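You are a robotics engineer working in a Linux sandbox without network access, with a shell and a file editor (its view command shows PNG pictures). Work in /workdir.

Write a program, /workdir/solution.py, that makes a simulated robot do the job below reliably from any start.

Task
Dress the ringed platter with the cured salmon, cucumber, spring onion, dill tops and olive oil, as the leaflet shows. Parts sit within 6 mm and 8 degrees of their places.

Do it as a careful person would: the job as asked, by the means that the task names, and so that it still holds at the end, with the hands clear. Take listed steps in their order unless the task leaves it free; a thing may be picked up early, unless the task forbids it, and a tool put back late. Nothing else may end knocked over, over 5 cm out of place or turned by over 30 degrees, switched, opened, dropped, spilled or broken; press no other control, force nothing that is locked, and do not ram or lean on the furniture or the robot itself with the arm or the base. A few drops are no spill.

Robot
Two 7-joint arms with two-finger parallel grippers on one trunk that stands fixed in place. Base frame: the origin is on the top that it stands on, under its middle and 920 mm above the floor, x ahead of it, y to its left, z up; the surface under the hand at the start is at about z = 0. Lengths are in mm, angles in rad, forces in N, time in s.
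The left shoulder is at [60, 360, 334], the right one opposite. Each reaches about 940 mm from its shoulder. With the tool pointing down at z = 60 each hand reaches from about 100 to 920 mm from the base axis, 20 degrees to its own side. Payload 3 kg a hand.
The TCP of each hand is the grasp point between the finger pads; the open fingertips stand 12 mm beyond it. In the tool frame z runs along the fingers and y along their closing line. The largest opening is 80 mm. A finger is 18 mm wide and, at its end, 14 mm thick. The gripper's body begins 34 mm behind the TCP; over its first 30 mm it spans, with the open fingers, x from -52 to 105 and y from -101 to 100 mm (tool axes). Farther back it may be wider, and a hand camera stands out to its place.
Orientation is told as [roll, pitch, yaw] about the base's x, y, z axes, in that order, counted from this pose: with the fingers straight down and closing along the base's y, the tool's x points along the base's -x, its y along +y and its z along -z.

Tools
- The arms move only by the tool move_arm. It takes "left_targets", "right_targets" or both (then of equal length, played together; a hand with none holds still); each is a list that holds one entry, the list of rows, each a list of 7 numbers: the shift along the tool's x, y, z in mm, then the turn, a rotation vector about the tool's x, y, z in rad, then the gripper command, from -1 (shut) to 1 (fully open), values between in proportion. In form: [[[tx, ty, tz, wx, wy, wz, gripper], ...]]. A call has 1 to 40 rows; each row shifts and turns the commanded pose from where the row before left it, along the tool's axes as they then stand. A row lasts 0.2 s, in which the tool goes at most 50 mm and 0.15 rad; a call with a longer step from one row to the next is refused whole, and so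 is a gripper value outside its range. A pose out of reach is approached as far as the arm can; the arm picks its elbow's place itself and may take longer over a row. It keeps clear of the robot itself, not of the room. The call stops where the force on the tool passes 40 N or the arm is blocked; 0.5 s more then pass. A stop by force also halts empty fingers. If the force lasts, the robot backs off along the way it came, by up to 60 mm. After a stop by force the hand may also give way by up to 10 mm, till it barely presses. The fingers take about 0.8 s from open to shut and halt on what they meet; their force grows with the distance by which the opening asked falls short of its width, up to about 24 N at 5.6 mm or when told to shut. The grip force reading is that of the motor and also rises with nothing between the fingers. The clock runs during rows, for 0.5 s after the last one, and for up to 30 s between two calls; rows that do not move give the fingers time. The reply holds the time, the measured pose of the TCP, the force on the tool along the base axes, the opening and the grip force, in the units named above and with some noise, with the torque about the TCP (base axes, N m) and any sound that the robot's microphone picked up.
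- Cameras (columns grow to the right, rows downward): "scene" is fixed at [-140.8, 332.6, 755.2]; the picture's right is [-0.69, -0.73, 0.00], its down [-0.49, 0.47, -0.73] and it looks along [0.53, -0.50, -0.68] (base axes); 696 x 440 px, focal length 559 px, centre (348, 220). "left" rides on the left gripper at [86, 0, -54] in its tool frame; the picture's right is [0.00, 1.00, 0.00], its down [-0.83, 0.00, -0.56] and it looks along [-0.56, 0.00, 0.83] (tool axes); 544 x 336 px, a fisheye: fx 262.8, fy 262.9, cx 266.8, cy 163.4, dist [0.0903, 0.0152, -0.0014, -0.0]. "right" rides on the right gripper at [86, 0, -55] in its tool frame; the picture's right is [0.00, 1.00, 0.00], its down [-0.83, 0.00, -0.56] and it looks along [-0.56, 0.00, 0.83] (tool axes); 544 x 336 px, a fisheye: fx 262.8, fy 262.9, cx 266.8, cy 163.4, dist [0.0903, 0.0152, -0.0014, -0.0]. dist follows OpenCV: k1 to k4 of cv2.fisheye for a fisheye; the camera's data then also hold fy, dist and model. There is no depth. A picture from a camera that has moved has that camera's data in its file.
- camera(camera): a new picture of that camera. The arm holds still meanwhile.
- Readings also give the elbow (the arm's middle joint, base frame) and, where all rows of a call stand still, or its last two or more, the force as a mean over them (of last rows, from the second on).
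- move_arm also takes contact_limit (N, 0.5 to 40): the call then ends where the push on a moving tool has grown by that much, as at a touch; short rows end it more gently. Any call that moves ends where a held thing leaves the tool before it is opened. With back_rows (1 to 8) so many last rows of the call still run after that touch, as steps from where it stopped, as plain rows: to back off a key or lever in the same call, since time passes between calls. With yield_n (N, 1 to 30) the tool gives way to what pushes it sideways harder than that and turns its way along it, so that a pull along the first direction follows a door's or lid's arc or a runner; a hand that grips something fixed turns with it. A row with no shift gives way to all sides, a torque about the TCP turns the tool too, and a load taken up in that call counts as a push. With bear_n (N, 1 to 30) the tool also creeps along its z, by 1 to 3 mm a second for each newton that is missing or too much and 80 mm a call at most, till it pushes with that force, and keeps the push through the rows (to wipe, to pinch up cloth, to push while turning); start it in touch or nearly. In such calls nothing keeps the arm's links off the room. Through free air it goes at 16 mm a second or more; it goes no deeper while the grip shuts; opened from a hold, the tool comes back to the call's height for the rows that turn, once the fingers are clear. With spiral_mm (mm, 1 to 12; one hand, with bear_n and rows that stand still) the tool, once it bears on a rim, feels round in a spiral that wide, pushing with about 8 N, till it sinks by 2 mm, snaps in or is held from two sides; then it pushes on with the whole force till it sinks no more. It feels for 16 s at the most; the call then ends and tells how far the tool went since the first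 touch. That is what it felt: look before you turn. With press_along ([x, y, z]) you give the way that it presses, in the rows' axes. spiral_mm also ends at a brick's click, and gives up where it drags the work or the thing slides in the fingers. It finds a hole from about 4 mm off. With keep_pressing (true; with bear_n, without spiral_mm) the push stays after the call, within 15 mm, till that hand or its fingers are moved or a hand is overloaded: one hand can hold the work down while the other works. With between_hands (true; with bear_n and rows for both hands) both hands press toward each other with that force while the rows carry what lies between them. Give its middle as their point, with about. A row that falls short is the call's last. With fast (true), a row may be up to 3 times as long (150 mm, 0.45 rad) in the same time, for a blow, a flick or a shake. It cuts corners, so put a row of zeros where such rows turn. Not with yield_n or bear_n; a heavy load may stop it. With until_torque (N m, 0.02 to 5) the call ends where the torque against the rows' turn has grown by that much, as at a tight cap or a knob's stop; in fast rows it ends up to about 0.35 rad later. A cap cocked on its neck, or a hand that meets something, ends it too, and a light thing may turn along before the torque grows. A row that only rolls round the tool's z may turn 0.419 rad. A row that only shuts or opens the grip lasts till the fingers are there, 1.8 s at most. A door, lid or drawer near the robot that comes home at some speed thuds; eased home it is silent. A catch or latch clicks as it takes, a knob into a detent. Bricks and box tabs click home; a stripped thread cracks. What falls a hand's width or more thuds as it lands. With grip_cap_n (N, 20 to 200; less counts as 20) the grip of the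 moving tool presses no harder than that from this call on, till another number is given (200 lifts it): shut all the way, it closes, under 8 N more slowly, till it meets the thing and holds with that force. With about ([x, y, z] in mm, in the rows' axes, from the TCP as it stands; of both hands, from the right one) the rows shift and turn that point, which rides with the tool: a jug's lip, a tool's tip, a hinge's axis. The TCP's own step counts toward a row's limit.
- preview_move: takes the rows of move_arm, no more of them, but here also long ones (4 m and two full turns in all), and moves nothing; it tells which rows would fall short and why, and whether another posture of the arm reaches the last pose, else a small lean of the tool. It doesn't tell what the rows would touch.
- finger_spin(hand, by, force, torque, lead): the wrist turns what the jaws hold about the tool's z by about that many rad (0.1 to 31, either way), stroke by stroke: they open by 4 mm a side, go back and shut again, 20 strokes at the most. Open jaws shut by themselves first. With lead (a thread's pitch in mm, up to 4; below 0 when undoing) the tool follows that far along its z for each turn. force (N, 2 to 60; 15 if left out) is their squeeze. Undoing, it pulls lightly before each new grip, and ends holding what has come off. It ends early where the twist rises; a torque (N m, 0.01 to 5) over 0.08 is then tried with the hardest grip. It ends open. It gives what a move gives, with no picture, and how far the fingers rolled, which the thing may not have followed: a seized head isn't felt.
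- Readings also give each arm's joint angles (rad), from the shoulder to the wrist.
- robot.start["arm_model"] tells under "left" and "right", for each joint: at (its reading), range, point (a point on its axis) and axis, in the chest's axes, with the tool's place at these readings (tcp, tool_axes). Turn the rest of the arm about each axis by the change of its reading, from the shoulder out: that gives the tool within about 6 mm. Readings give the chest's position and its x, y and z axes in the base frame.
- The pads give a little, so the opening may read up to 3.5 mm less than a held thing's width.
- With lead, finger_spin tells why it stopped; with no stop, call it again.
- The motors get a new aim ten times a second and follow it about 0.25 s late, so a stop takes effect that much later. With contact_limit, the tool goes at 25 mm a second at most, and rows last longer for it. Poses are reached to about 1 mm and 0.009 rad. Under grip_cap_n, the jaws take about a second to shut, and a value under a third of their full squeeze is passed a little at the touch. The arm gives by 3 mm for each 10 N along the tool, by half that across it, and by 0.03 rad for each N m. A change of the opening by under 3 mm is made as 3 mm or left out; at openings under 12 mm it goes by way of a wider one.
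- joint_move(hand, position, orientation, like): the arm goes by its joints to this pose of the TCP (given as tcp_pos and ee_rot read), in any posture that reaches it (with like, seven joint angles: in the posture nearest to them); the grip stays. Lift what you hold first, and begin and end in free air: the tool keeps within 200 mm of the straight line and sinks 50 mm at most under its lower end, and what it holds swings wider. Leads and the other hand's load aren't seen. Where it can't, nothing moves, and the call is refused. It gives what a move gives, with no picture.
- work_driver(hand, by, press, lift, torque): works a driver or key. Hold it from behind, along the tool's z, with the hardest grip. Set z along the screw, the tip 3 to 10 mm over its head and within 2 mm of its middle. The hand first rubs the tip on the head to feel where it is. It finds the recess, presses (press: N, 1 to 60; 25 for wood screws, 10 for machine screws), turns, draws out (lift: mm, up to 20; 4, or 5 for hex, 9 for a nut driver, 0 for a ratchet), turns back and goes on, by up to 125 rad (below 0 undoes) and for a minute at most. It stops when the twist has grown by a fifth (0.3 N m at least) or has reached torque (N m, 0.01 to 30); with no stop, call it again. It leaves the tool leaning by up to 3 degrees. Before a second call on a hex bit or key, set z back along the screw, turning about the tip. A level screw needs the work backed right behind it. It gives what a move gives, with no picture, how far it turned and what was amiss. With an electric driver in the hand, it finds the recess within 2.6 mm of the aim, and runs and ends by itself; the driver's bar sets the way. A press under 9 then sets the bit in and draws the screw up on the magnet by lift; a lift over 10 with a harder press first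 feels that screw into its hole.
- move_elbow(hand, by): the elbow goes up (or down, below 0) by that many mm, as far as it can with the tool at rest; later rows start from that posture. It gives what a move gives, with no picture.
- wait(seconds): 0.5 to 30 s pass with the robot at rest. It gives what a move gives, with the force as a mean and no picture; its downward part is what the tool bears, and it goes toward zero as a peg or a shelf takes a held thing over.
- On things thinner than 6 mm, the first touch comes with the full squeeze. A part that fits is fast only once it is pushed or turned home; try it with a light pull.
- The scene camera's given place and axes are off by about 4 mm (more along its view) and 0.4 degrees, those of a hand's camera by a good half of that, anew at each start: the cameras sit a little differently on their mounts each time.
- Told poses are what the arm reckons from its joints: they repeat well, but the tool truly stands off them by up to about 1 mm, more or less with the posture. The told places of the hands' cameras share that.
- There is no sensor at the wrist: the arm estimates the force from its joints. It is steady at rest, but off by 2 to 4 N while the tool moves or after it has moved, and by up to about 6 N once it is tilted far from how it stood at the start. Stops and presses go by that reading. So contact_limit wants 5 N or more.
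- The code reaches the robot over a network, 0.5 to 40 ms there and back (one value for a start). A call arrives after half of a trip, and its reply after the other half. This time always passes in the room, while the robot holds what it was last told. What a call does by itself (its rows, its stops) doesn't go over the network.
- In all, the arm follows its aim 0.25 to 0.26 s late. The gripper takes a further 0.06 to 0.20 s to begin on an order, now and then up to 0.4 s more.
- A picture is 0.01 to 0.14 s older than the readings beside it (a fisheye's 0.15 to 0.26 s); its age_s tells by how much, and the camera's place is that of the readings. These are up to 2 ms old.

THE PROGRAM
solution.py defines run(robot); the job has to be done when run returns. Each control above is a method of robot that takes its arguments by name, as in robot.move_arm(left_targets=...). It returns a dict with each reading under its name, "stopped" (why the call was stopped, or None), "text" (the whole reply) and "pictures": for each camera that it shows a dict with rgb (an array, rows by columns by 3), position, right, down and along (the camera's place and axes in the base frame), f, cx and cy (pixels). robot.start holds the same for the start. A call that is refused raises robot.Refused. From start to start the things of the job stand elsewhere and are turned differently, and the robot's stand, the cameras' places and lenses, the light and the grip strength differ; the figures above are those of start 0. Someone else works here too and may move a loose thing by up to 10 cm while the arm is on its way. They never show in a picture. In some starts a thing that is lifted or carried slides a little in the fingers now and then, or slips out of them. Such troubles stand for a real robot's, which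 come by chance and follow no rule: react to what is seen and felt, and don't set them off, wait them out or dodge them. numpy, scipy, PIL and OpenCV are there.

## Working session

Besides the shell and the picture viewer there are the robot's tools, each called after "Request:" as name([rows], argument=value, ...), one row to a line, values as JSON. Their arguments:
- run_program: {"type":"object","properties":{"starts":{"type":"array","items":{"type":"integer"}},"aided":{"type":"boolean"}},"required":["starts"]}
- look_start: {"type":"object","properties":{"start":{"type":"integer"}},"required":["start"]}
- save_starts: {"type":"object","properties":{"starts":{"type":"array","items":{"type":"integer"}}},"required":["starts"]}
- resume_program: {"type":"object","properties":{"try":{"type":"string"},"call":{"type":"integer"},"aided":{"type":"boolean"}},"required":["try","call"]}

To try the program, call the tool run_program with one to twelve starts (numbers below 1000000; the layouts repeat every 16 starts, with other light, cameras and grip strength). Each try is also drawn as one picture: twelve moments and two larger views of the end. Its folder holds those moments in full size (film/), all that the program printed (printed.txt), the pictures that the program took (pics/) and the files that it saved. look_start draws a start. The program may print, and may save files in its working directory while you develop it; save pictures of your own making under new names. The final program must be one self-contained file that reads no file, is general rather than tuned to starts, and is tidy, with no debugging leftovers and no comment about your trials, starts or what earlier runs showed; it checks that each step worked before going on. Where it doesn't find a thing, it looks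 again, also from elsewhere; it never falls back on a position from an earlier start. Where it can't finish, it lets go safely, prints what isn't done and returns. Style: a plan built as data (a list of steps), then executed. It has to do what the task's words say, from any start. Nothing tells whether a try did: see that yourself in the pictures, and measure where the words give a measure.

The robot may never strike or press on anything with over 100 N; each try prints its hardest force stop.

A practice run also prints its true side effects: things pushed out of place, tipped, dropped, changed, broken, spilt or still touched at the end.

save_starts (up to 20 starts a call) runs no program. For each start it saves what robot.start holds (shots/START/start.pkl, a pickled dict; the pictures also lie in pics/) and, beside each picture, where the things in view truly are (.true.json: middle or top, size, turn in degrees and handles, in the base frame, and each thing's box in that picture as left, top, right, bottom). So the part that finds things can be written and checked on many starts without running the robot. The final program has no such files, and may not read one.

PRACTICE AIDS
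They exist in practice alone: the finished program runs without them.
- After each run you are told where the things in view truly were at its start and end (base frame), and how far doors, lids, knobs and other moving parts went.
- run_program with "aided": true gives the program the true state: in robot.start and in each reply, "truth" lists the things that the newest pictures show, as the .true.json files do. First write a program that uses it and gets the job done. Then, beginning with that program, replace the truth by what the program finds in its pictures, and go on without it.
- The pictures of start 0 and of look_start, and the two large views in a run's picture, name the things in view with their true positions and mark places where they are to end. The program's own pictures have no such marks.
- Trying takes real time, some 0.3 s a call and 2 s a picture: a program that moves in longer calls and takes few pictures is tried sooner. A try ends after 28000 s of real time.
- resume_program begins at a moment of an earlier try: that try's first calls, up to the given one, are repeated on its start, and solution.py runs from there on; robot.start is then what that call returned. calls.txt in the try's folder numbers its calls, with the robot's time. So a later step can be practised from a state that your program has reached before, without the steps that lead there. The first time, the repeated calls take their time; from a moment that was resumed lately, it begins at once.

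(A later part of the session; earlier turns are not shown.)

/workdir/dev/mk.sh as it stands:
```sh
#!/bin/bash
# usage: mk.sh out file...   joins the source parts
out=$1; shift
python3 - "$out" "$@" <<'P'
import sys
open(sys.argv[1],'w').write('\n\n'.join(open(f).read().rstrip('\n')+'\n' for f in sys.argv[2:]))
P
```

```bash
cd /workdir/dev; ./mk.sh lib.py src/*.py; ./mk.sh ../solution.py src/*.py; cp ../solution.py final_084.py; wc ../solution.py; python3 -m py_compile ../solution.py; awk 'length>100' ../solution.py | wc -l; sed -n 1,660p ../solution.py
```

```text
  2681  15472 128443 ../solution.py
0
"""Dress the ringed platter as its leaflet shows.

The hand cameras map the counter and measure each part; a model of the arms and of the counter
chooses the hand, the grasp and the way. Lengths are in mm, angles in rad, poses are 4 x 4
matrices in the base frame.
"""
from collections import namedtuple
from contextlib import suppress
from dataclasses import dataclass, field, replace

import cv2
import numpy as np
from scipy import ndimage
from scipy.optimize import least_squares
from scipy.sparse.csgraph import dijkstra
from scipy.spatial.transform import Rotation

UP = np.array([0.0, 0.0, 1.0])
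DOWNWARD = np.diag([-1.0, 1.0, -1.0])
DEG = np.pi / 180


class Setback(Exception):
    """A step did not work out; it may be tried again from a fresh look."""


# ---------------------------------------------------------------- geometry


def norm(v):
    return np.linalg.norm(v, axis=-1)


def unit(v):
    v = np.asarray(v, float)
    return v / np.maximum(norm(v), 1e-9)[..., None]


def angle_between(a, b):
    return np.arccos(np.clip(np.sum(unit(a) * unit(b), axis=-1), -1, 1))


def heading(angle):
    angle = np.asarray(angle, float)
    return np.stack([np.cos(angle), np.sin(angle), np.zeros_like(angle)], -1)


def circle(radius, height, count):
    return radius * heading(np.arange(count) * 2 * np.pi / count) + height * UP


def upward_directions(count):
    """Directions spread evenly over the upper half of a sphere."""
    rise = (np.arange(count) + 0.5) / count
    return heading(2.4 * np.arange(count)) * np.sqrt(1 - rise ** 2)[:, None] + rise[:, None] * UP


def turn(axis, angle):
    """Rotation matrices about one unit axis, for an angle or an array of angles."""
    k = np.cross(np.eye(3), axis)
    angle = np.asarray(angle, float)[..., None, None]
    return np.eye(3) + np.sin(angle) * k + (1 - np.cos(angle)) * (k @ k)


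def swing(a, b):
    """The least rotation that takes direction a to direction b."""
    axis = np.cross(a, b)
    if norm(axis) < 1e-6:
        axis = np.cross(a, np.eye(3)[np.argmin(np.abs(a))])
    return turn(unit(axis), angle_between(a, b))


def attitude(yaw, lean):
    """The tool's axes: pointing down, then leaning so that its camera rises, then turned."""
    return turn(UP, yaw) @ DOWNWARD @ turn(np.eye(3)[1], lean)


def pose(position=(0, 0, 0), rotation=np.eye(3)):
    position, rotation = np.asarray(position, float), np.asarray(rotation, float)
    result = np.zeros(np.broadcast_shapes(position.shape[:-1], rotation.shape[:-2]) + (4, 4))
    result[..., :3, :3], result[..., :3, 3], result[..., 3, 3] = rotation, position, 1
    return result


def inverse(frames):
    back = np.swapaxes(frames[..., :3, :3], -1, -2)
    return pose(-(back @ frames[..., :3, 3:])[..., 0], back)


def shifted(frames, by):
    return pose(frames[..., :3, 3] + by, frames[..., :3, :3])


def carried(frames, points):
    """Points (n, 3), given in a frame or in each of many, as points of the base frame."""
    return points @ np.swapaxes(frames[..., :3, :3], -1, -2) + frames[..., None, :3, 3]


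def rotation_vector(matrix):
    return Rotation.from_matrix(matrix).as_rotvec()


def rotation_matrix(vector):
    return Rotation.from_rotvec(vector).as_matrix()


def batches(values, size):
    return [values[k:k + size] for k in range(0, len(values), size)]


def beads(capsules):
    """Balls (x, y, z, radius) that fill capsules given as (from, to, radius)."""
    rows = []
    for a, b, radius in capsules:
        count = 2 + int(norm(np.subtract(b, a)) / max(0.7 * radius, 4))
        rows += [(*point, radius) for point in np.linspace(a, b, count)]
    return np.array(rows)


def prism_distance(sideways, upward):
    """Signed distance from a prism, from the signed distances across it and along it."""
    outside = np.hypot(np.maximum(sideways, 0), np.maximum(upward, 0))
    return outside + np.minimum(np.maximum(sideways, upward), 0)


def rectangle_distance(points, sides):
    return prism_distance(np.abs(points[..., 0]) - sides[0] / 2,
                          np.abs(points[..., 1]) - sides[1] / 2)


def ball_gap(a, radii_a, b, radii_b):
    """The least gap between two sets of balls; a holds one set for each posture."""
    square = (a * a).sum(-1)[..., None] + (b * b).sum(-1)[..., None, :]
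    square = square - 2 * a @ np.swapaxes(b, -1, -2)
    return ((np.sqrt(np.maximum(square, 0)) - radii_b).min(-1) - radii_a).min(-1)


# ---------------------------------------------------------------- the robot's body

STRETCHED = np.array([0, 0, 0, 0, 0, np.pi, 0])

# Capsules of each link of the right arm, stretched upward, measured from its shoulder.
LINK_CAPSULES = [
    [((0, 0, -334), (0, 0, -260), 72), ((-95, 40, -334), (-95, -40, -334), 60),
     ((-45, 38, -300), (-45, -38, -300), 55)],
    [((0, 0, -220), (0, 0, -150), 58), ((0, 0, -150), (0, -70, 0), 57),
     ((0, -82, 0), (0, 0, 0), 58)],
    [((0, 0, 0), (0, 82, 0), 58), ((0, 70, 0), (0, 0, 150), 57)],
    [((0, 0, 190), (0, 0, 245), 57), ((0, 0, 245), (82, 60, 316), 56)],
    [((82, 0, 316), (82, -62, 316), 55), ((82, -60, 316), (0, 0, 395), 55)],
    [((0, 0, 400), (0, 0, 480), 57), ((0, 30, 510), (0, 85, 600), 38),
     ((0, 85, 600), (0, 90, 680), 38), ((0, 80, 700), (0, 0, 700), 50)],
    [((0, 0, 700), (88, 0, 700), 48), ((88, 0, 738), (88, 0, 670), 46)],
    [((88, 0, 660), (88, 0, 620), 45)],
]
# Capsules of the right hand in its tool frame: body, wrist handle, camera, bracket, cable.
HAND_CAPSULES = [
    ((0, -78, -56), (0, 78, -56), 26), ((0, -78, -84), (0, 78, -84), 28),
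    ((0, -25, -122), (0, -62, -122), 27), ((90, -6, -61), (90, 6, -61), 22),
    ((30, 0, -104), (76, 0, -72), 16), ((-37, 0, -50), (-37, 0, -100), 16),
]
# Sections of a finger: z in the tool frame, half its width, its thickness.
FINGER_SECTIONS = [(12, 9, 14), (5, 9, 15), (-3, 9, 16), (-11, 10, 22), (-20, 10, 27),
                   (-30, 10, 28)]
FINGER = np.array([(x * half, y * thick, z) for z, half, thick in FINGER_SECTIONS
                   for x in (-1, 0, 1) for y in (0, 0.5, 1)])
MAST = beads([((-85, 0, 0), (-95, 0, 1000), 48), ((-60, 0, 120), (40, 0, 120), 52),
              ((0, 0, 0), (0, 0, 60), 60)])


def finger_points(gap):
    """Points that fill the two fingers, in the tool frame."""
    points = FINGER + [0, gap / 2, 0]
    return np.vstack([points, points * [1, -1, 1]])


class Chain:
    """Kinematics and bulk of one arm. Methods take many postures or poses at once."""

    def __init__(self, model, chest):
        self.low, self.high = np.array(model["range"]).T
        self.axes, self.points = unit(model["axis"]), np.array(model["point"]) + chest
        self.rest = np.array(model["at"])
        axes = Rotation.from_matrix(np.array(model["tool_axes"]).T).as_matrix()
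        links = self.links(STRETCHED)
        self.axes = (links[:7, :3, :3] @ self.axes[..., None])[..., 0].round()
        self.points = carried(links[:7], self.points[:, None])[:, 0]
        self.tool = links[7] @ pose(np.array(model["tcp"]) + chest, axes)
        self.rest = STRETCHED
        self.signs = self.axes.sum(1)
        self.shoulder = self.points[0]
        mirror = np.array([1, -np.sign(self.shoulder[1]), 1, 1])
        groups = [beads(group) * mirror + [*self.shoulder, 0] for group in LINK_CAPSULES]
        self.hand = beads(HAND_CAPSULES) * mirror
        fingers = [((0, -26, 2), (0, 26, 2), 13), ((0, -40, -20), (0, 40, -20), 14)]
        hand = beads(HAND_CAPSULES + fingers) * mirror
        groups.append(np.c_[carried(self.tool, hand[:, :3]), hand[:, 3]])
        self.groups = groups
        self.owner = np.concatenate([[k] * len(group) for k, group in enumerate(groups)])
        self.radii = np.concatenate(groups)[:, 3]

    def joint(self, k, angle):
        rotation = turn(self.axes[k], angle - self.rest[k])
        return pose(self.points[k] - rotation @ self.points[k], rotation)

    def links(self, q):
        frames = [np.broadcast_to(np.eye(4), q.shape[:-1] + (4, 4))]
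        for k in range(7):
            frames.append(frames[-1] @ self.joint(k, q[..., k]))
        return np.stack(frames, -3)

    def tool_pose(self, q):
        return self.links(q)[..., 7, :, :] @ self.tool

    def balls(self, q):
        links = self.links(q)
        return np.concatenate([carried(links[..., min(k, 7), :, :], group[:, :3])
                               for k, group in enumerate(self.groups)], -2)

    def leeway(self, q):
        """How far the joint nearest to an end of its range is from it."""
        return np.minimum(q - self.low, self.high - q).min(-1)

    def own_gap(self, balls):
        """The least gap between links of this arm that can meet."""
        gaps = []
        for near, far in ((self.owner <= 2, self.owner >= 5), (self.owner == 5, self.owner == 8)):
            gaps.append(ball_gap(balls[..., near, :], self.radii[near],
                                 balls[..., far, :], self.radii[far]))
        return np.minimum(gaps[0], gaps[1] + 15)

    def postures(self, targets):
        """All postures that reach each target, for a range of the last joint's angle.

        Returns the postures and, for each, the number of its target.
        """
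        shoulder, elbow, wrist = self.shoulder, self.points[3], self.points[4]
        q7 = np.linspace(self.low[6] + 0.1, self.high[6] - 0.1, 72)
        link6 = targets[:, None] @ inverse(self.tool) @ inverse(self.joint(6, q7))
        seen = carried(inverse(link6), shoulder[None])[..., 0, :] - wrist
        upper, lower = shoulder - elbow, wrist - elbow
        cosine = (upper @ upper + lower @ lower - norm(seen) ** 2) / (2 * norm(upper) * norm(lower))
        q4 = 2 * np.pi - angle_between(upper, lower) - np.arccos(np.clip(cosine, -1, 1))
        wanted = carried(self.joint(3, -q4), shoulder[None])[..., 0, :] - wrist
        ratio = wanted[..., 2] / np.maximum(np.hypot(seen[..., 0], seen[..., 2]), 1e-9)
        reached = (np.abs(cosine) < 0.985) & (np.abs(ratio) < 1)
        found = []
        for bend in (-1, 1):
            a6 = bend * np.arccos(np.clip(ratio, -1, 1)) - np.arctan2(seen[..., 0], seen[..., 2])
            r6 = turn(self.axes[5], a6)
            bent = (r6 @ seen[..., None])[..., 0]
            a5 = np.arctan2(wanted[..., 1], wanted[..., 0]) - np.arctan2(bent[..., 1], bent[..., 0])
            r = link6[..., :3, :3] @ np.swapaxes(turn(self.axes[3], q4) @ turn(UP, a5) @ r6, -1, -2)
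            for way in (-1, 1):
                found.append(np.stack([
                    self.signs[0] * np.arctan2(way * r[..., 1, 2], way * r[..., 0, 2]),
                    way * np.arccos(np.clip(r[..., 2, 2], -1, 1)),
                    self.signs[2] * np.arctan2(way * r[..., 2, 1], -way * r[..., 2, 0]),
                    q4, self.signs[4] * a5, a6 + np.pi, q7 + 0 * q4], -1))
        middle = (self.low + self.high) / 2
        q = (np.stack(found, 2) - middle + np.pi) % (2 * np.pi) - np.pi + middle
        valid = reached[..., None] & (self.leeway(q) > 0.04)
        return q[valid], np.nonzero(valid)[0]

    def follow(self, q, shift, steps):
        """The postures on a straight move of the tool, by the least motion of the joints.

        Returns them as (n, steps + 1, 7), and whether each move stays within reach.
        """
        start = self.tool_pose(q)
        track, good = [q], np.ones(len(q), bool)
        for k in range(1, steps + 1):
            aim = shifted(start, shift * k / steps)
            for _ in range(3):
                links = self.links(q)
                tool = links[:, 7] @ self.tool
                axes = (links[:, :7, :3, :3] @ self.axes[..., None])[..., 0]
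                arms = tool[:, None, :3, 3] - carried(links[:, :7], self.points[:, None])[:, :, 0]
                columns = np.concatenate([np.cross(axes, arms) / 1000, axes], -1)
                twist = np.cross(tool[:, :3, :3], aim[:, :3, :3], axis=1).sum(-1) / 2
                error = np.concatenate([(aim - tool)[:, :3, 3] / 1000, twist], -1)
                square = np.swapaxes(columns, 1, 2) @ columns + 1e-5 * np.eye(6)
                q = q + (columns @ np.linalg.solve(square, error[..., None]))[..., 0]
            rate = np.abs(q - track[-1]).max(-1) * steps / np.maximum(norm(shift), 1)
            good &= (norm(error) < 1e-3) & (self.leeway(q) > 0.04) & (rate < 0.014)
            track.append(q)
        return np.stack(track, 1), good


# ---------------------------------------------------------------- the things on the counter

# The opening at which the pads touch a part, by how much they close further to hold it, from which
# force on it is held well, by how much a looser grip is tightened, which force would harm it, and
# by how much it is narrower once it is dented.
Pinch = namedtuple("Pinch", "width bite least step most dent", defaults=[1.0, np.inf, np.inf])


@dataclass(frozen=True)
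class Kind:
    """A kind of part. All are round; heights run along the axis from the lower end."""
    name: str
    colour: str
    bulk: tuple       # cylinders (from, to, radius) that enclose it
    outline: tuple    # circles (height, radius) that span what the cameras measure
    handle: tuple     # the heights between which the pads may hold it
    pinch: Pinch
    rim: tuple = ()   # height, radius and width of a bright band on its top
    crown: tuple = ()  # circles that span its leaves

    @property
    def height(self):
        return self.bulk[-1][1]

    @property
    def radius(self):
        return self.bulk[-1][2]

    @property
    def slender(self):
        return len(self.bulk) > 1


OIL = Kind("olive oil dish", "yellow", ((0, 27, 24.5),), ((17, 21.0), (27, 21.8)),
           (10, 27), Pinch(48.0, 3.0, 2.0), rim=(27, 23.2, 2.0))
CUP = Kind("cucumber cup", "green", ((0, 26, 23),), ((0, 22.8), (25.7, 22.8)),
           (8, 26), Pinch(46.0, 4.0, 2.0), rim=(25.7, 20.0, 6.0))
CURL = Kind("cucumber curl", "green", ((0, 27, 22.5),), ((0, 21.5), (25, 21.5)),
            (8, 25), Pinch(44.5, 4.4, 2.0))
SALMON = Kind("salmon roll", "red", ((0, 30, 14),), ((0, 13.2), (27, 13.4)),
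              (3, 28), Pinch(28.0, 0.3, 1.5, 0.35, 6.0, 1.7))
ONION = Kind("spring onion brush", "green", ((0, 48, 6.5), (48, 64, 9)), ((0, 5.6), (41, 5.4)),
             (38, 58), Pinch(12.8, 2.3, 2.0), crown=((41, 5.4), (60, 8)))
DILL = Kind("dill top", "green", ((0, 40, 2.5), (40, 52, 9), (52, 72, 15)), ((0, 2.0), (38, 2.0)),
            (52, 66), Pinch(32.8, 1.0, 3.0, 0.4, 12.0), crown=((38, 2), (58, 13), (67, 10)))


@dataclass(eq=False)
class Part:
    kind: Kind
    foot: np.ndarray
    axis: np.ndarray
    belly: np.ndarray = field(default_factory=lambda: np.zeros(3))  # the way to its heavy side
    step: tuple = None       # the step of the plan that it fulfils where it is
    inspected: bool = False  # it has been looked at from close by
    failures: int = 0        # how often it could not be taken, or stood askew

    def at(self, height):
        return self.foot + self.axis * height

    @property
    def middle(self):
        return self.at(self.kind.height / 2)

    @property
    def tilt(self):
        return angle_between(self.axis, UP)

    @property
    def frame(self):
        return pose(self.foot, swing(UP, self.axis))

    def moved(self, frame):
        return Part(self.kind, carried(frame, self.foot[None])[0], frame[:3, :3] @ self.axis,
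                    frame[:3, :3] @ self.belly)

    def balls(self):
        return beads([(self.at(a + min(r, b - a) / 2), self.at(b - min(r, b - a) / 2), r)
                      for a, b, r in self.kind.bulk])

    def distance(self, points):
        height = (points - self.foot) @ self.axis
        across = norm(points - self.foot - height[..., None] * self.axis)
        return np.min([prism_distance(across - r, np.abs(height - (a + b) / 2) - (b - a) / 2)
                       for a, b, r in self.kind.bulk], 0)


PLATTER_RADIUS, PLATTER_RIM, PLATTER_FLOOR = 115.3, 14.0, 9.0
RING_CIRCLE, RING_RADIUS, RING_TOP = 68.0, 29.0, 12.0
BOARD_TOP, PLATE_TOP = 8.0, 28.0
RACK_SIZE, RACK_FLOOR = np.array([200.0, 44.0, 22.0]), 5.0
RACK_HOLES = np.arange(-80, 81, 32)
LEAFLET_SIZE, LEAFLET_MARGIN = np.array([135.0, 420.0, 265.0]), 6.0
WORK_WIDTH = 400.0
MAP_CORNER, MAP_CELL, MAP_SHAPE = np.array([60.0, -780.0]), 3.0, (250, 440)


def map_points(height):
    cells = MAP_CORNER + MAP_CELL * np.stack(np.indices(MAP_SHAPE), -1)
    return np.dstack([cells, np.full(MAP_SHAPE, float(height))])


def map_lookup(grid, points):
    index = np.moveaxis((points[..., :2] - MAP_CORNER) / MAP_CELL, -1, 0)
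    return ndimage.map_coordinates(grid, index, order=1, mode="nearest")


@dataclass
class Scene:
    """What is known of the counter."""
    platter: np.ndarray = None   # frame under its middle, x toward the ring nearest the leaflet
    platter_radius: float = PLATTER_RADIUS
    leaflet: np.ndarray = None   # frame at the middle of its lower edge, x toward its back
    rack: np.ndarray = None      # frame under its middle, x along it
    boards: np.ndarray = field(  # map of the signed distance from the cutting boards
        default_factory=lambda: np.full(MAP_SHAPE, 200.0))
    bare: np.ndarray = None      # map of how far the bare counter extends round each cell
    unknown: float = 270.0       # the height up to which things may stand that are not mapped yet
    cramped: bool = False        # the usual margins leave no way to take a part
    columns: list = field(default_factory=list)
    plates: list = field(default_factory=list)
    parts: list = field(default_factory=list)

    def loose_parts(self, kind=None):
        return [part for part in self.parts if part.step is None and kind in (None, part.kind)]

    def discs(self):
        return [(self.platter[:2, 3], PLATTER_RADIUS, PLATTER_RIM)] + self.plates

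    def in_work_area(self, points, margin=0):
        return np.abs(points[..., 1] - self.platter[1, 3] - 40) < WORK_WIDTH - margin

    def support(self, points):
        """The height of the surface under each point."""
        height = np.where(map_lookup(self.boards, points) < 0, BOARD_TOP, 0.0)
        on_platter = norm(points[..., :2] - self.platter[:2, 3]) < PLATTER_RADIUS
        return np.where(on_platter, PLATTER_FLOOR, height)

    def leaflet_distance(self, points):
        x, y, z = np.moveaxis(carried(inverse(self.leaflet), points), -1, 0)
        depth, width, height = LEAFLET_SIZE
        off_face = (z * depth - x * height) / np.hypot(depth, height)
        return prism_distance(np.abs(y) - width / 2, np.maximum(off_face, z - height))

    def leaflet_outline(self):
        corners = LEAFLET_SIZE * np.array([(0, -0.5, 0), (0, 0.5, 0), (1, 0.5, 1), (1, -0.5, 1)])
        sides = np.linspace(corners, np.roll(corners, -1, 0), 20, axis=1)
        return carried(self.leaflet, sides.reshape(-1, 3))

    def rack_distance(self, points):
        if self.rack is None:
            return np.full(points.shape[:-1], np.inf)
        across = rectangle_distance(carried(inverse(self.rack), points), RACK_SIZE)
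        return prism_distance(across, points[..., 2] - RACK_SIZE[2])

    def column_distance(self, points):
        """Distance of each point from the columns that carry the robot's shoulders."""
        across = np.min([norm(points[..., :2] - column) for column in self.columns], 0)
        z = points[..., 2]
        return prism_distance(across - np.interp(z, (90, 150), (72, 58)), z - 390)

    def may_hold_part(self, points):
        return self.in_work_area(points) & (self.leaflet_distance(points) > 8)

    def has_room_for(self, part):
        """Whether the part can be where it seems to be: in no other, and above the counter."""
        upper = part.at(0.75 * part.kind.height)[None]
        lowest = min(part.at(height)[2] - radius * np.sin(part.tilt)
                     for height, radius in ((0, 0), *part.kind.outline))
        return (min(lowest, upper[0, 2]) > -7
                and all(other.distance(upper)[0] > 0 for other in self.parts if other is not part))

    def hides(self, points, eye, but=()):
        """Whether a part, the rack or the platter's rings stand between each point and the eye."""
        steps = np.array([0, 2, 5, 9, 14, 20, 27, 35, 44, 54, 65, 77])
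        line = points[:, None] + unit(eye - points)[:, None] * steps[:, None]
        hidden = (self.support(points) == PLATTER_FLOOR) & (points[:, 2] < RING_TOP + 1)
        for part in self.parts:
            if part not in but and (norm(points - part.middle) < 120).any():
                hidden |= (part.distance(line) < 1.5).any(1)
        return hidden | (self.rack_distance(line) < 1).any(1)

    def green_behind(self, points, eye, but=()):
        """Whether the eye sees each point against a green part."""
        line = points[:, None] + unit(points - eye)[:, None] * np.arange(4, 200, 5)[:, None]
        backed = np.zeros(len(points), bool)
        for part in set(self.parts) - set(but):
            if part.kind.colour == "green" and (norm(points - part.middle) < 220).any():
                backed |= (part.distance(line) < 1).any(1)
        return backed

    def distance(self, points, but=()):
        """Signed distance of each point from everything known, except the parts in `but`."""
        z = points[..., 2]
        if self.leaflet is None:
            return z - self.unknown
        unseen = prism_distance(WORK_WIDTH + 150 - np.abs(points[..., 1] - self.platter[1, 3]),
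                                z - 290)
        leaflet_margin, part_margin = (0, -2) if self.cramped else (LEAFLET_MARGIN, 0)
        result = np.minimum(self.leaflet_distance(points) - leaflet_margin, unseen)
        low = points[z < 190]
        height = low[:, 2]
        gaps = [height - self.unknown,
                prism_distance(map_lookup(self.boards, low), height - BOARD_TOP)]
        gaps += [prism_distance(norm(low[:, :2] - middle) - radius, height - top)
                 for middle, radius, top in self.discs()]
        gaps = np.min(gaps + [self.rack_distance(low)], 0)
        for part in self.parts:
            if part not in but:
                x, y, _ = part.middle
                near = np.flatnonzero((np.abs(low[:, 0] - x) < 130) & (np.abs(low[:, 1] - y) < 130))
                gaps[near] = np.minimum(gaps[near], part.distance(low[near]) - part_margin)
        result[z < 190] = np.minimum(result[z < 190], gaps)
        return result


# ---------------------------------------------------------------- pictures


class Lens:
    """A hand camera: its fisheye, its white, and how it sits against where it is said to sit."""

    def __init__(self, picture):
        self.focal = np.array([picture["f"], picture["fy"]])
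        self.centre = np.array([picture["cx"], picture["cy"]])
        self.terms = [*picture["dist"][::-1], 1.0]
        self.correction = np.eye(4)
        self.white = None

    def project(self, points):
        across = np.maximum(np.hypot(points[..., 0], points[..., 1]), 1e-9)
        angle = np.minimum(np.arctan2(across, points[..., 2]), 1.8)
        bent = angle * np.polyval(self.terms, angle * angle)
        return points[..., :2] * (bent / across)[..., None] * self.focal + self.centre


def camera_pose(picture):
    axes = np.array([picture["right"], picture["down"], picture["along"]]).T
    return pose(picture["position"], Rotation.from_matrix(axes).as_matrix())


def sample(image, spots):
    """The image's values at pixel places (..., 2)."""
    if image.ndim == 3:
        return np.stack([sample(image[..., k], spots) for k in range(3)], -1)
    return ndimage.map_coordinates(image, [spots[..., 1], spots[..., 0]], np.float32, order=1,
                                   mode="nearest")


def ramp(value, low, high):
    return np.clip((value - low) / (high - low), 0, 1)


def between(value, low, high, soft):
    return ramp(np.minimum(value - low, high - value), -soft, soft)


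# Tests on red, green and blue, which are scaled so that the platter has 100 of each.
COLOURS = {
    "green": lambda r, g, b: ramp((1.15 * g - r - 0.15 * b - 0.6) / (g + 4), 0.02, 0.1) * (b < g),
    "stalk": lambda r, g, b: ramp(g / (r + 0.5), 0.9, 0.96)
    * between(b / (g + 0.5), 0.2, 0.95, 0.05),
    "leaf": lambda r, g, b: ramp((g - 1.6 * r + 0.45 * b) / (g + 3), -0.02, 0.12) * (b < 0.9 * g)
    * ramp(r, 40, 25),
    "dill": lambda r, g, b: ramp((g - 1.6 * r + 0.45 * b) / (g + 3), 0.12, 0.26) * (b < 0.9 * g),
    "sprig": lambda r, g, b: np.log(g + 4) - 1.3 * np.log(r + 4) - 0.15 * np.log(b + 4),
    "red": lambda r, g, b: ramp((r - 1.55 * g) / (r + 5), 0.02, 0.16),
    "flank": lambda r, g, b: ramp((r - 1.1 * g) / (r + 5), 0, 0.35),
    "yellow": lambda r, g, b: between((r - 1.5) / (g + 0.5), 0.96, 1.27, 0.04)
    * ramp((b + 1) / (g + 0.5), 0.44, 0.3),
    "wood": lambda r, g, b: between(r / (g + 0.5), 1.14, 1.5, 0.04)
    * between(b / (g + 0.5), 0.35, 0.9, 0.05) * ramp(g, 16, 26),
    "pale": lambda r, g, b: between(b / (r + 0.5), 0.75, 1.35, 0.06) * ramp(g, 25, 40),
    "white": lambda r, g, b: between(b / (r + 0.5), 0.8, 1.3, 0.06) * ramp(g, 50, 66),
    "grey": lambda r, g, b: between(b / (r + 0.5), 0.65, 1.4, 0.06) * ramp(g, 66, 50)
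    * (1 - COLOURS["green"](r, g, b)),
    "blue": lambda r, g, b: ramp(b / (g + 3), 1.2, 1.6),
    "dark": lambda r, g, b: ramp(np.maximum(r, b), 32, 22) * (1 - COLOURS["green"](r, g, b)),
}


class View:
    """One picture of a hand camera, with the places where the robot itself is in the way."""

    def __init__(self, picture, lens, tool, gap, bodies):
        self.rgb, self.lens = np.asarray(picture["rgb"]), lens
        self.told = camera_pose(picture)
        self.masks = {}
        self.clear_depth = np.full(self.rgb.shape[:2], 5000, np.float32)
        hand = np.split(finger_points(gap), 2)
        hand += [np.array([(x, y + d, z) for x in (-20, 24) for d in (0, 20) for z in (-34, -50)])
                 for y in range(-100, 100, 20)]
        for ball in sorted(bodies, key=lambda ball: -norm(ball[:3] - self.eye)):
            sight = ball[:3] - self.eye
            if angle_between(sight, self.told[:3, 2]) < 1.3:
                self.cover(carried(pose(ball[:3], swing(UP, sight)), circle(ball[3], 0, 16)),
                           norm(sight))
        for points in hand:
            self.cover(carried(tool, points), 0, margin=9)
        self.clear_depth[[0, 1, -2, -1]] = self.clear_depth[:, [0, 1, -2, -1]] = 0

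    def cover(self, points, depth, margin=0):
        hull = cv2.convexHull(self.project(points).round().astype(np.int32))
        cv2.fillConvexPoly(self.clear_depth, hull, float(depth))
        cv2.polylines(self.clear_depth, [hull], True, float(depth), 2 * margin + 1)

    @property
    def frame(self):
        return self.told @ self.lens.correction

    @property
    def eye(self):
        return self.frame[:3, 3]

    def project(self, points):
        frame = self.frame
        return self.lens.project((points - frame[:3, 3]) @ frame[:3, :3])

    def shows(self, points, spots=None):
        """Whether each point is in the picture and not behind the robot."""
        spots = self.project(points) if spots is None else spots
        index = np.clip(spots.round().astype(int), 0, np.array(self.rgb.shape[1::-1]) - 1)
        return self.clear_depth[index[..., 1], index[..., 0]] > norm(points - self.eye)

    def unexplained(self, scene, but=()):
        """An image that is 0 where the leaflet or a known part shows, and 1 elsewhere."""
        image = np.ones(self.rgb.shape[:2], np.uint8)
        cv2.fillPoly(image, [self.project(scene.leaflet_outline()).astype(np.int32)], 0)
        for part in set(scene.parts) - set(but):
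            for low, high, radius in part.kind.bulk:
                points = np.vstack([circle(radius + 3, h, 16) for h in (low - 2, high + 3)])
                spots = self.project(carried(part.frame, points))
                if angle_between(part.middle - self.eye, self.told[:3, 2]) < 1.3:
                    cv2.fillConvexPoly(image, cv2.convexHull(spots.round().astype(np.int32)), 0)
        return image

    def pixel_size(self, point):
        return norm(point - self.eye) / self.lens.focal[0]

    def mask(self, colour):
        """How surely each pixel has the colour, from 0 to 1."""
        if colour not in self.masks:
            smooth = cv2.GaussianBlur(self.rgb.astype(np.float32), (0, 0), 0.8)
            r, g, b = np.moveaxis(smooth * (100 / self.lens.white), -1, 0)
            self.masks[colour] = COLOURS[colour](r, g, b).astype(np.float32)
        return self.masks[colour]


def consensus(views, points, image_of, prior=0.0):
    """The mean, over the views that show each point, of an image made from each view."""
    total, weight = np.zeros(points.shape[:-1]), np.full(points.shape[:-1], prior + 1e-6)
    for view in views:
        spots = view.project(points)
        shown = view.shows(points, spots)
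        total += shown * sample(image_of(view), spots)
        weight += shown
    return total / weight


def coloured(views, points, colour):
    return consensus(views, points, lambda view: view.mask(colour))


# ---------------------------------------------------------------- mapping the counter


def brightness(view):
    return view.rgb.min(-1)


def ring_pattern(views, middle):
```

```bash
cd /workdir; ls runs/083_start313 runs/083_start313/film; ls runs | head -30; ls
```

```text
runs/083_start313:
calls.txt
dev.txt
film
film.png
log.pkl
log_070.pkl
log_140.pkl
log_210.pkl
pics
printed.txt
solution.py

runs/083_start313/film:
00_0s.png
01_47s.png
02_95s.png
03_171s.png
04_266s.png
05_410s.png
06_624s.png
07_814s.png
08_1005s.png
09_1174s.png
10_1444s.png
11_1711s.png
003_start0
004_start0
005_start7
006_start10
007_start0
008_start14
009_start0
009_start6
010_start16
010_start18
010_start19
010_start22
010_start23
010_start24
010_start25
010_start27
010_start28
010_start30
011_start3
011_start5
012_start1
012_start3
012_start5
013_start3
014_start3
015_start3
016_start3
017_start3
018_start1
018_start10
__pycache__
dev
pics
runs
shots
solution.py
start0
tr.py
v
```

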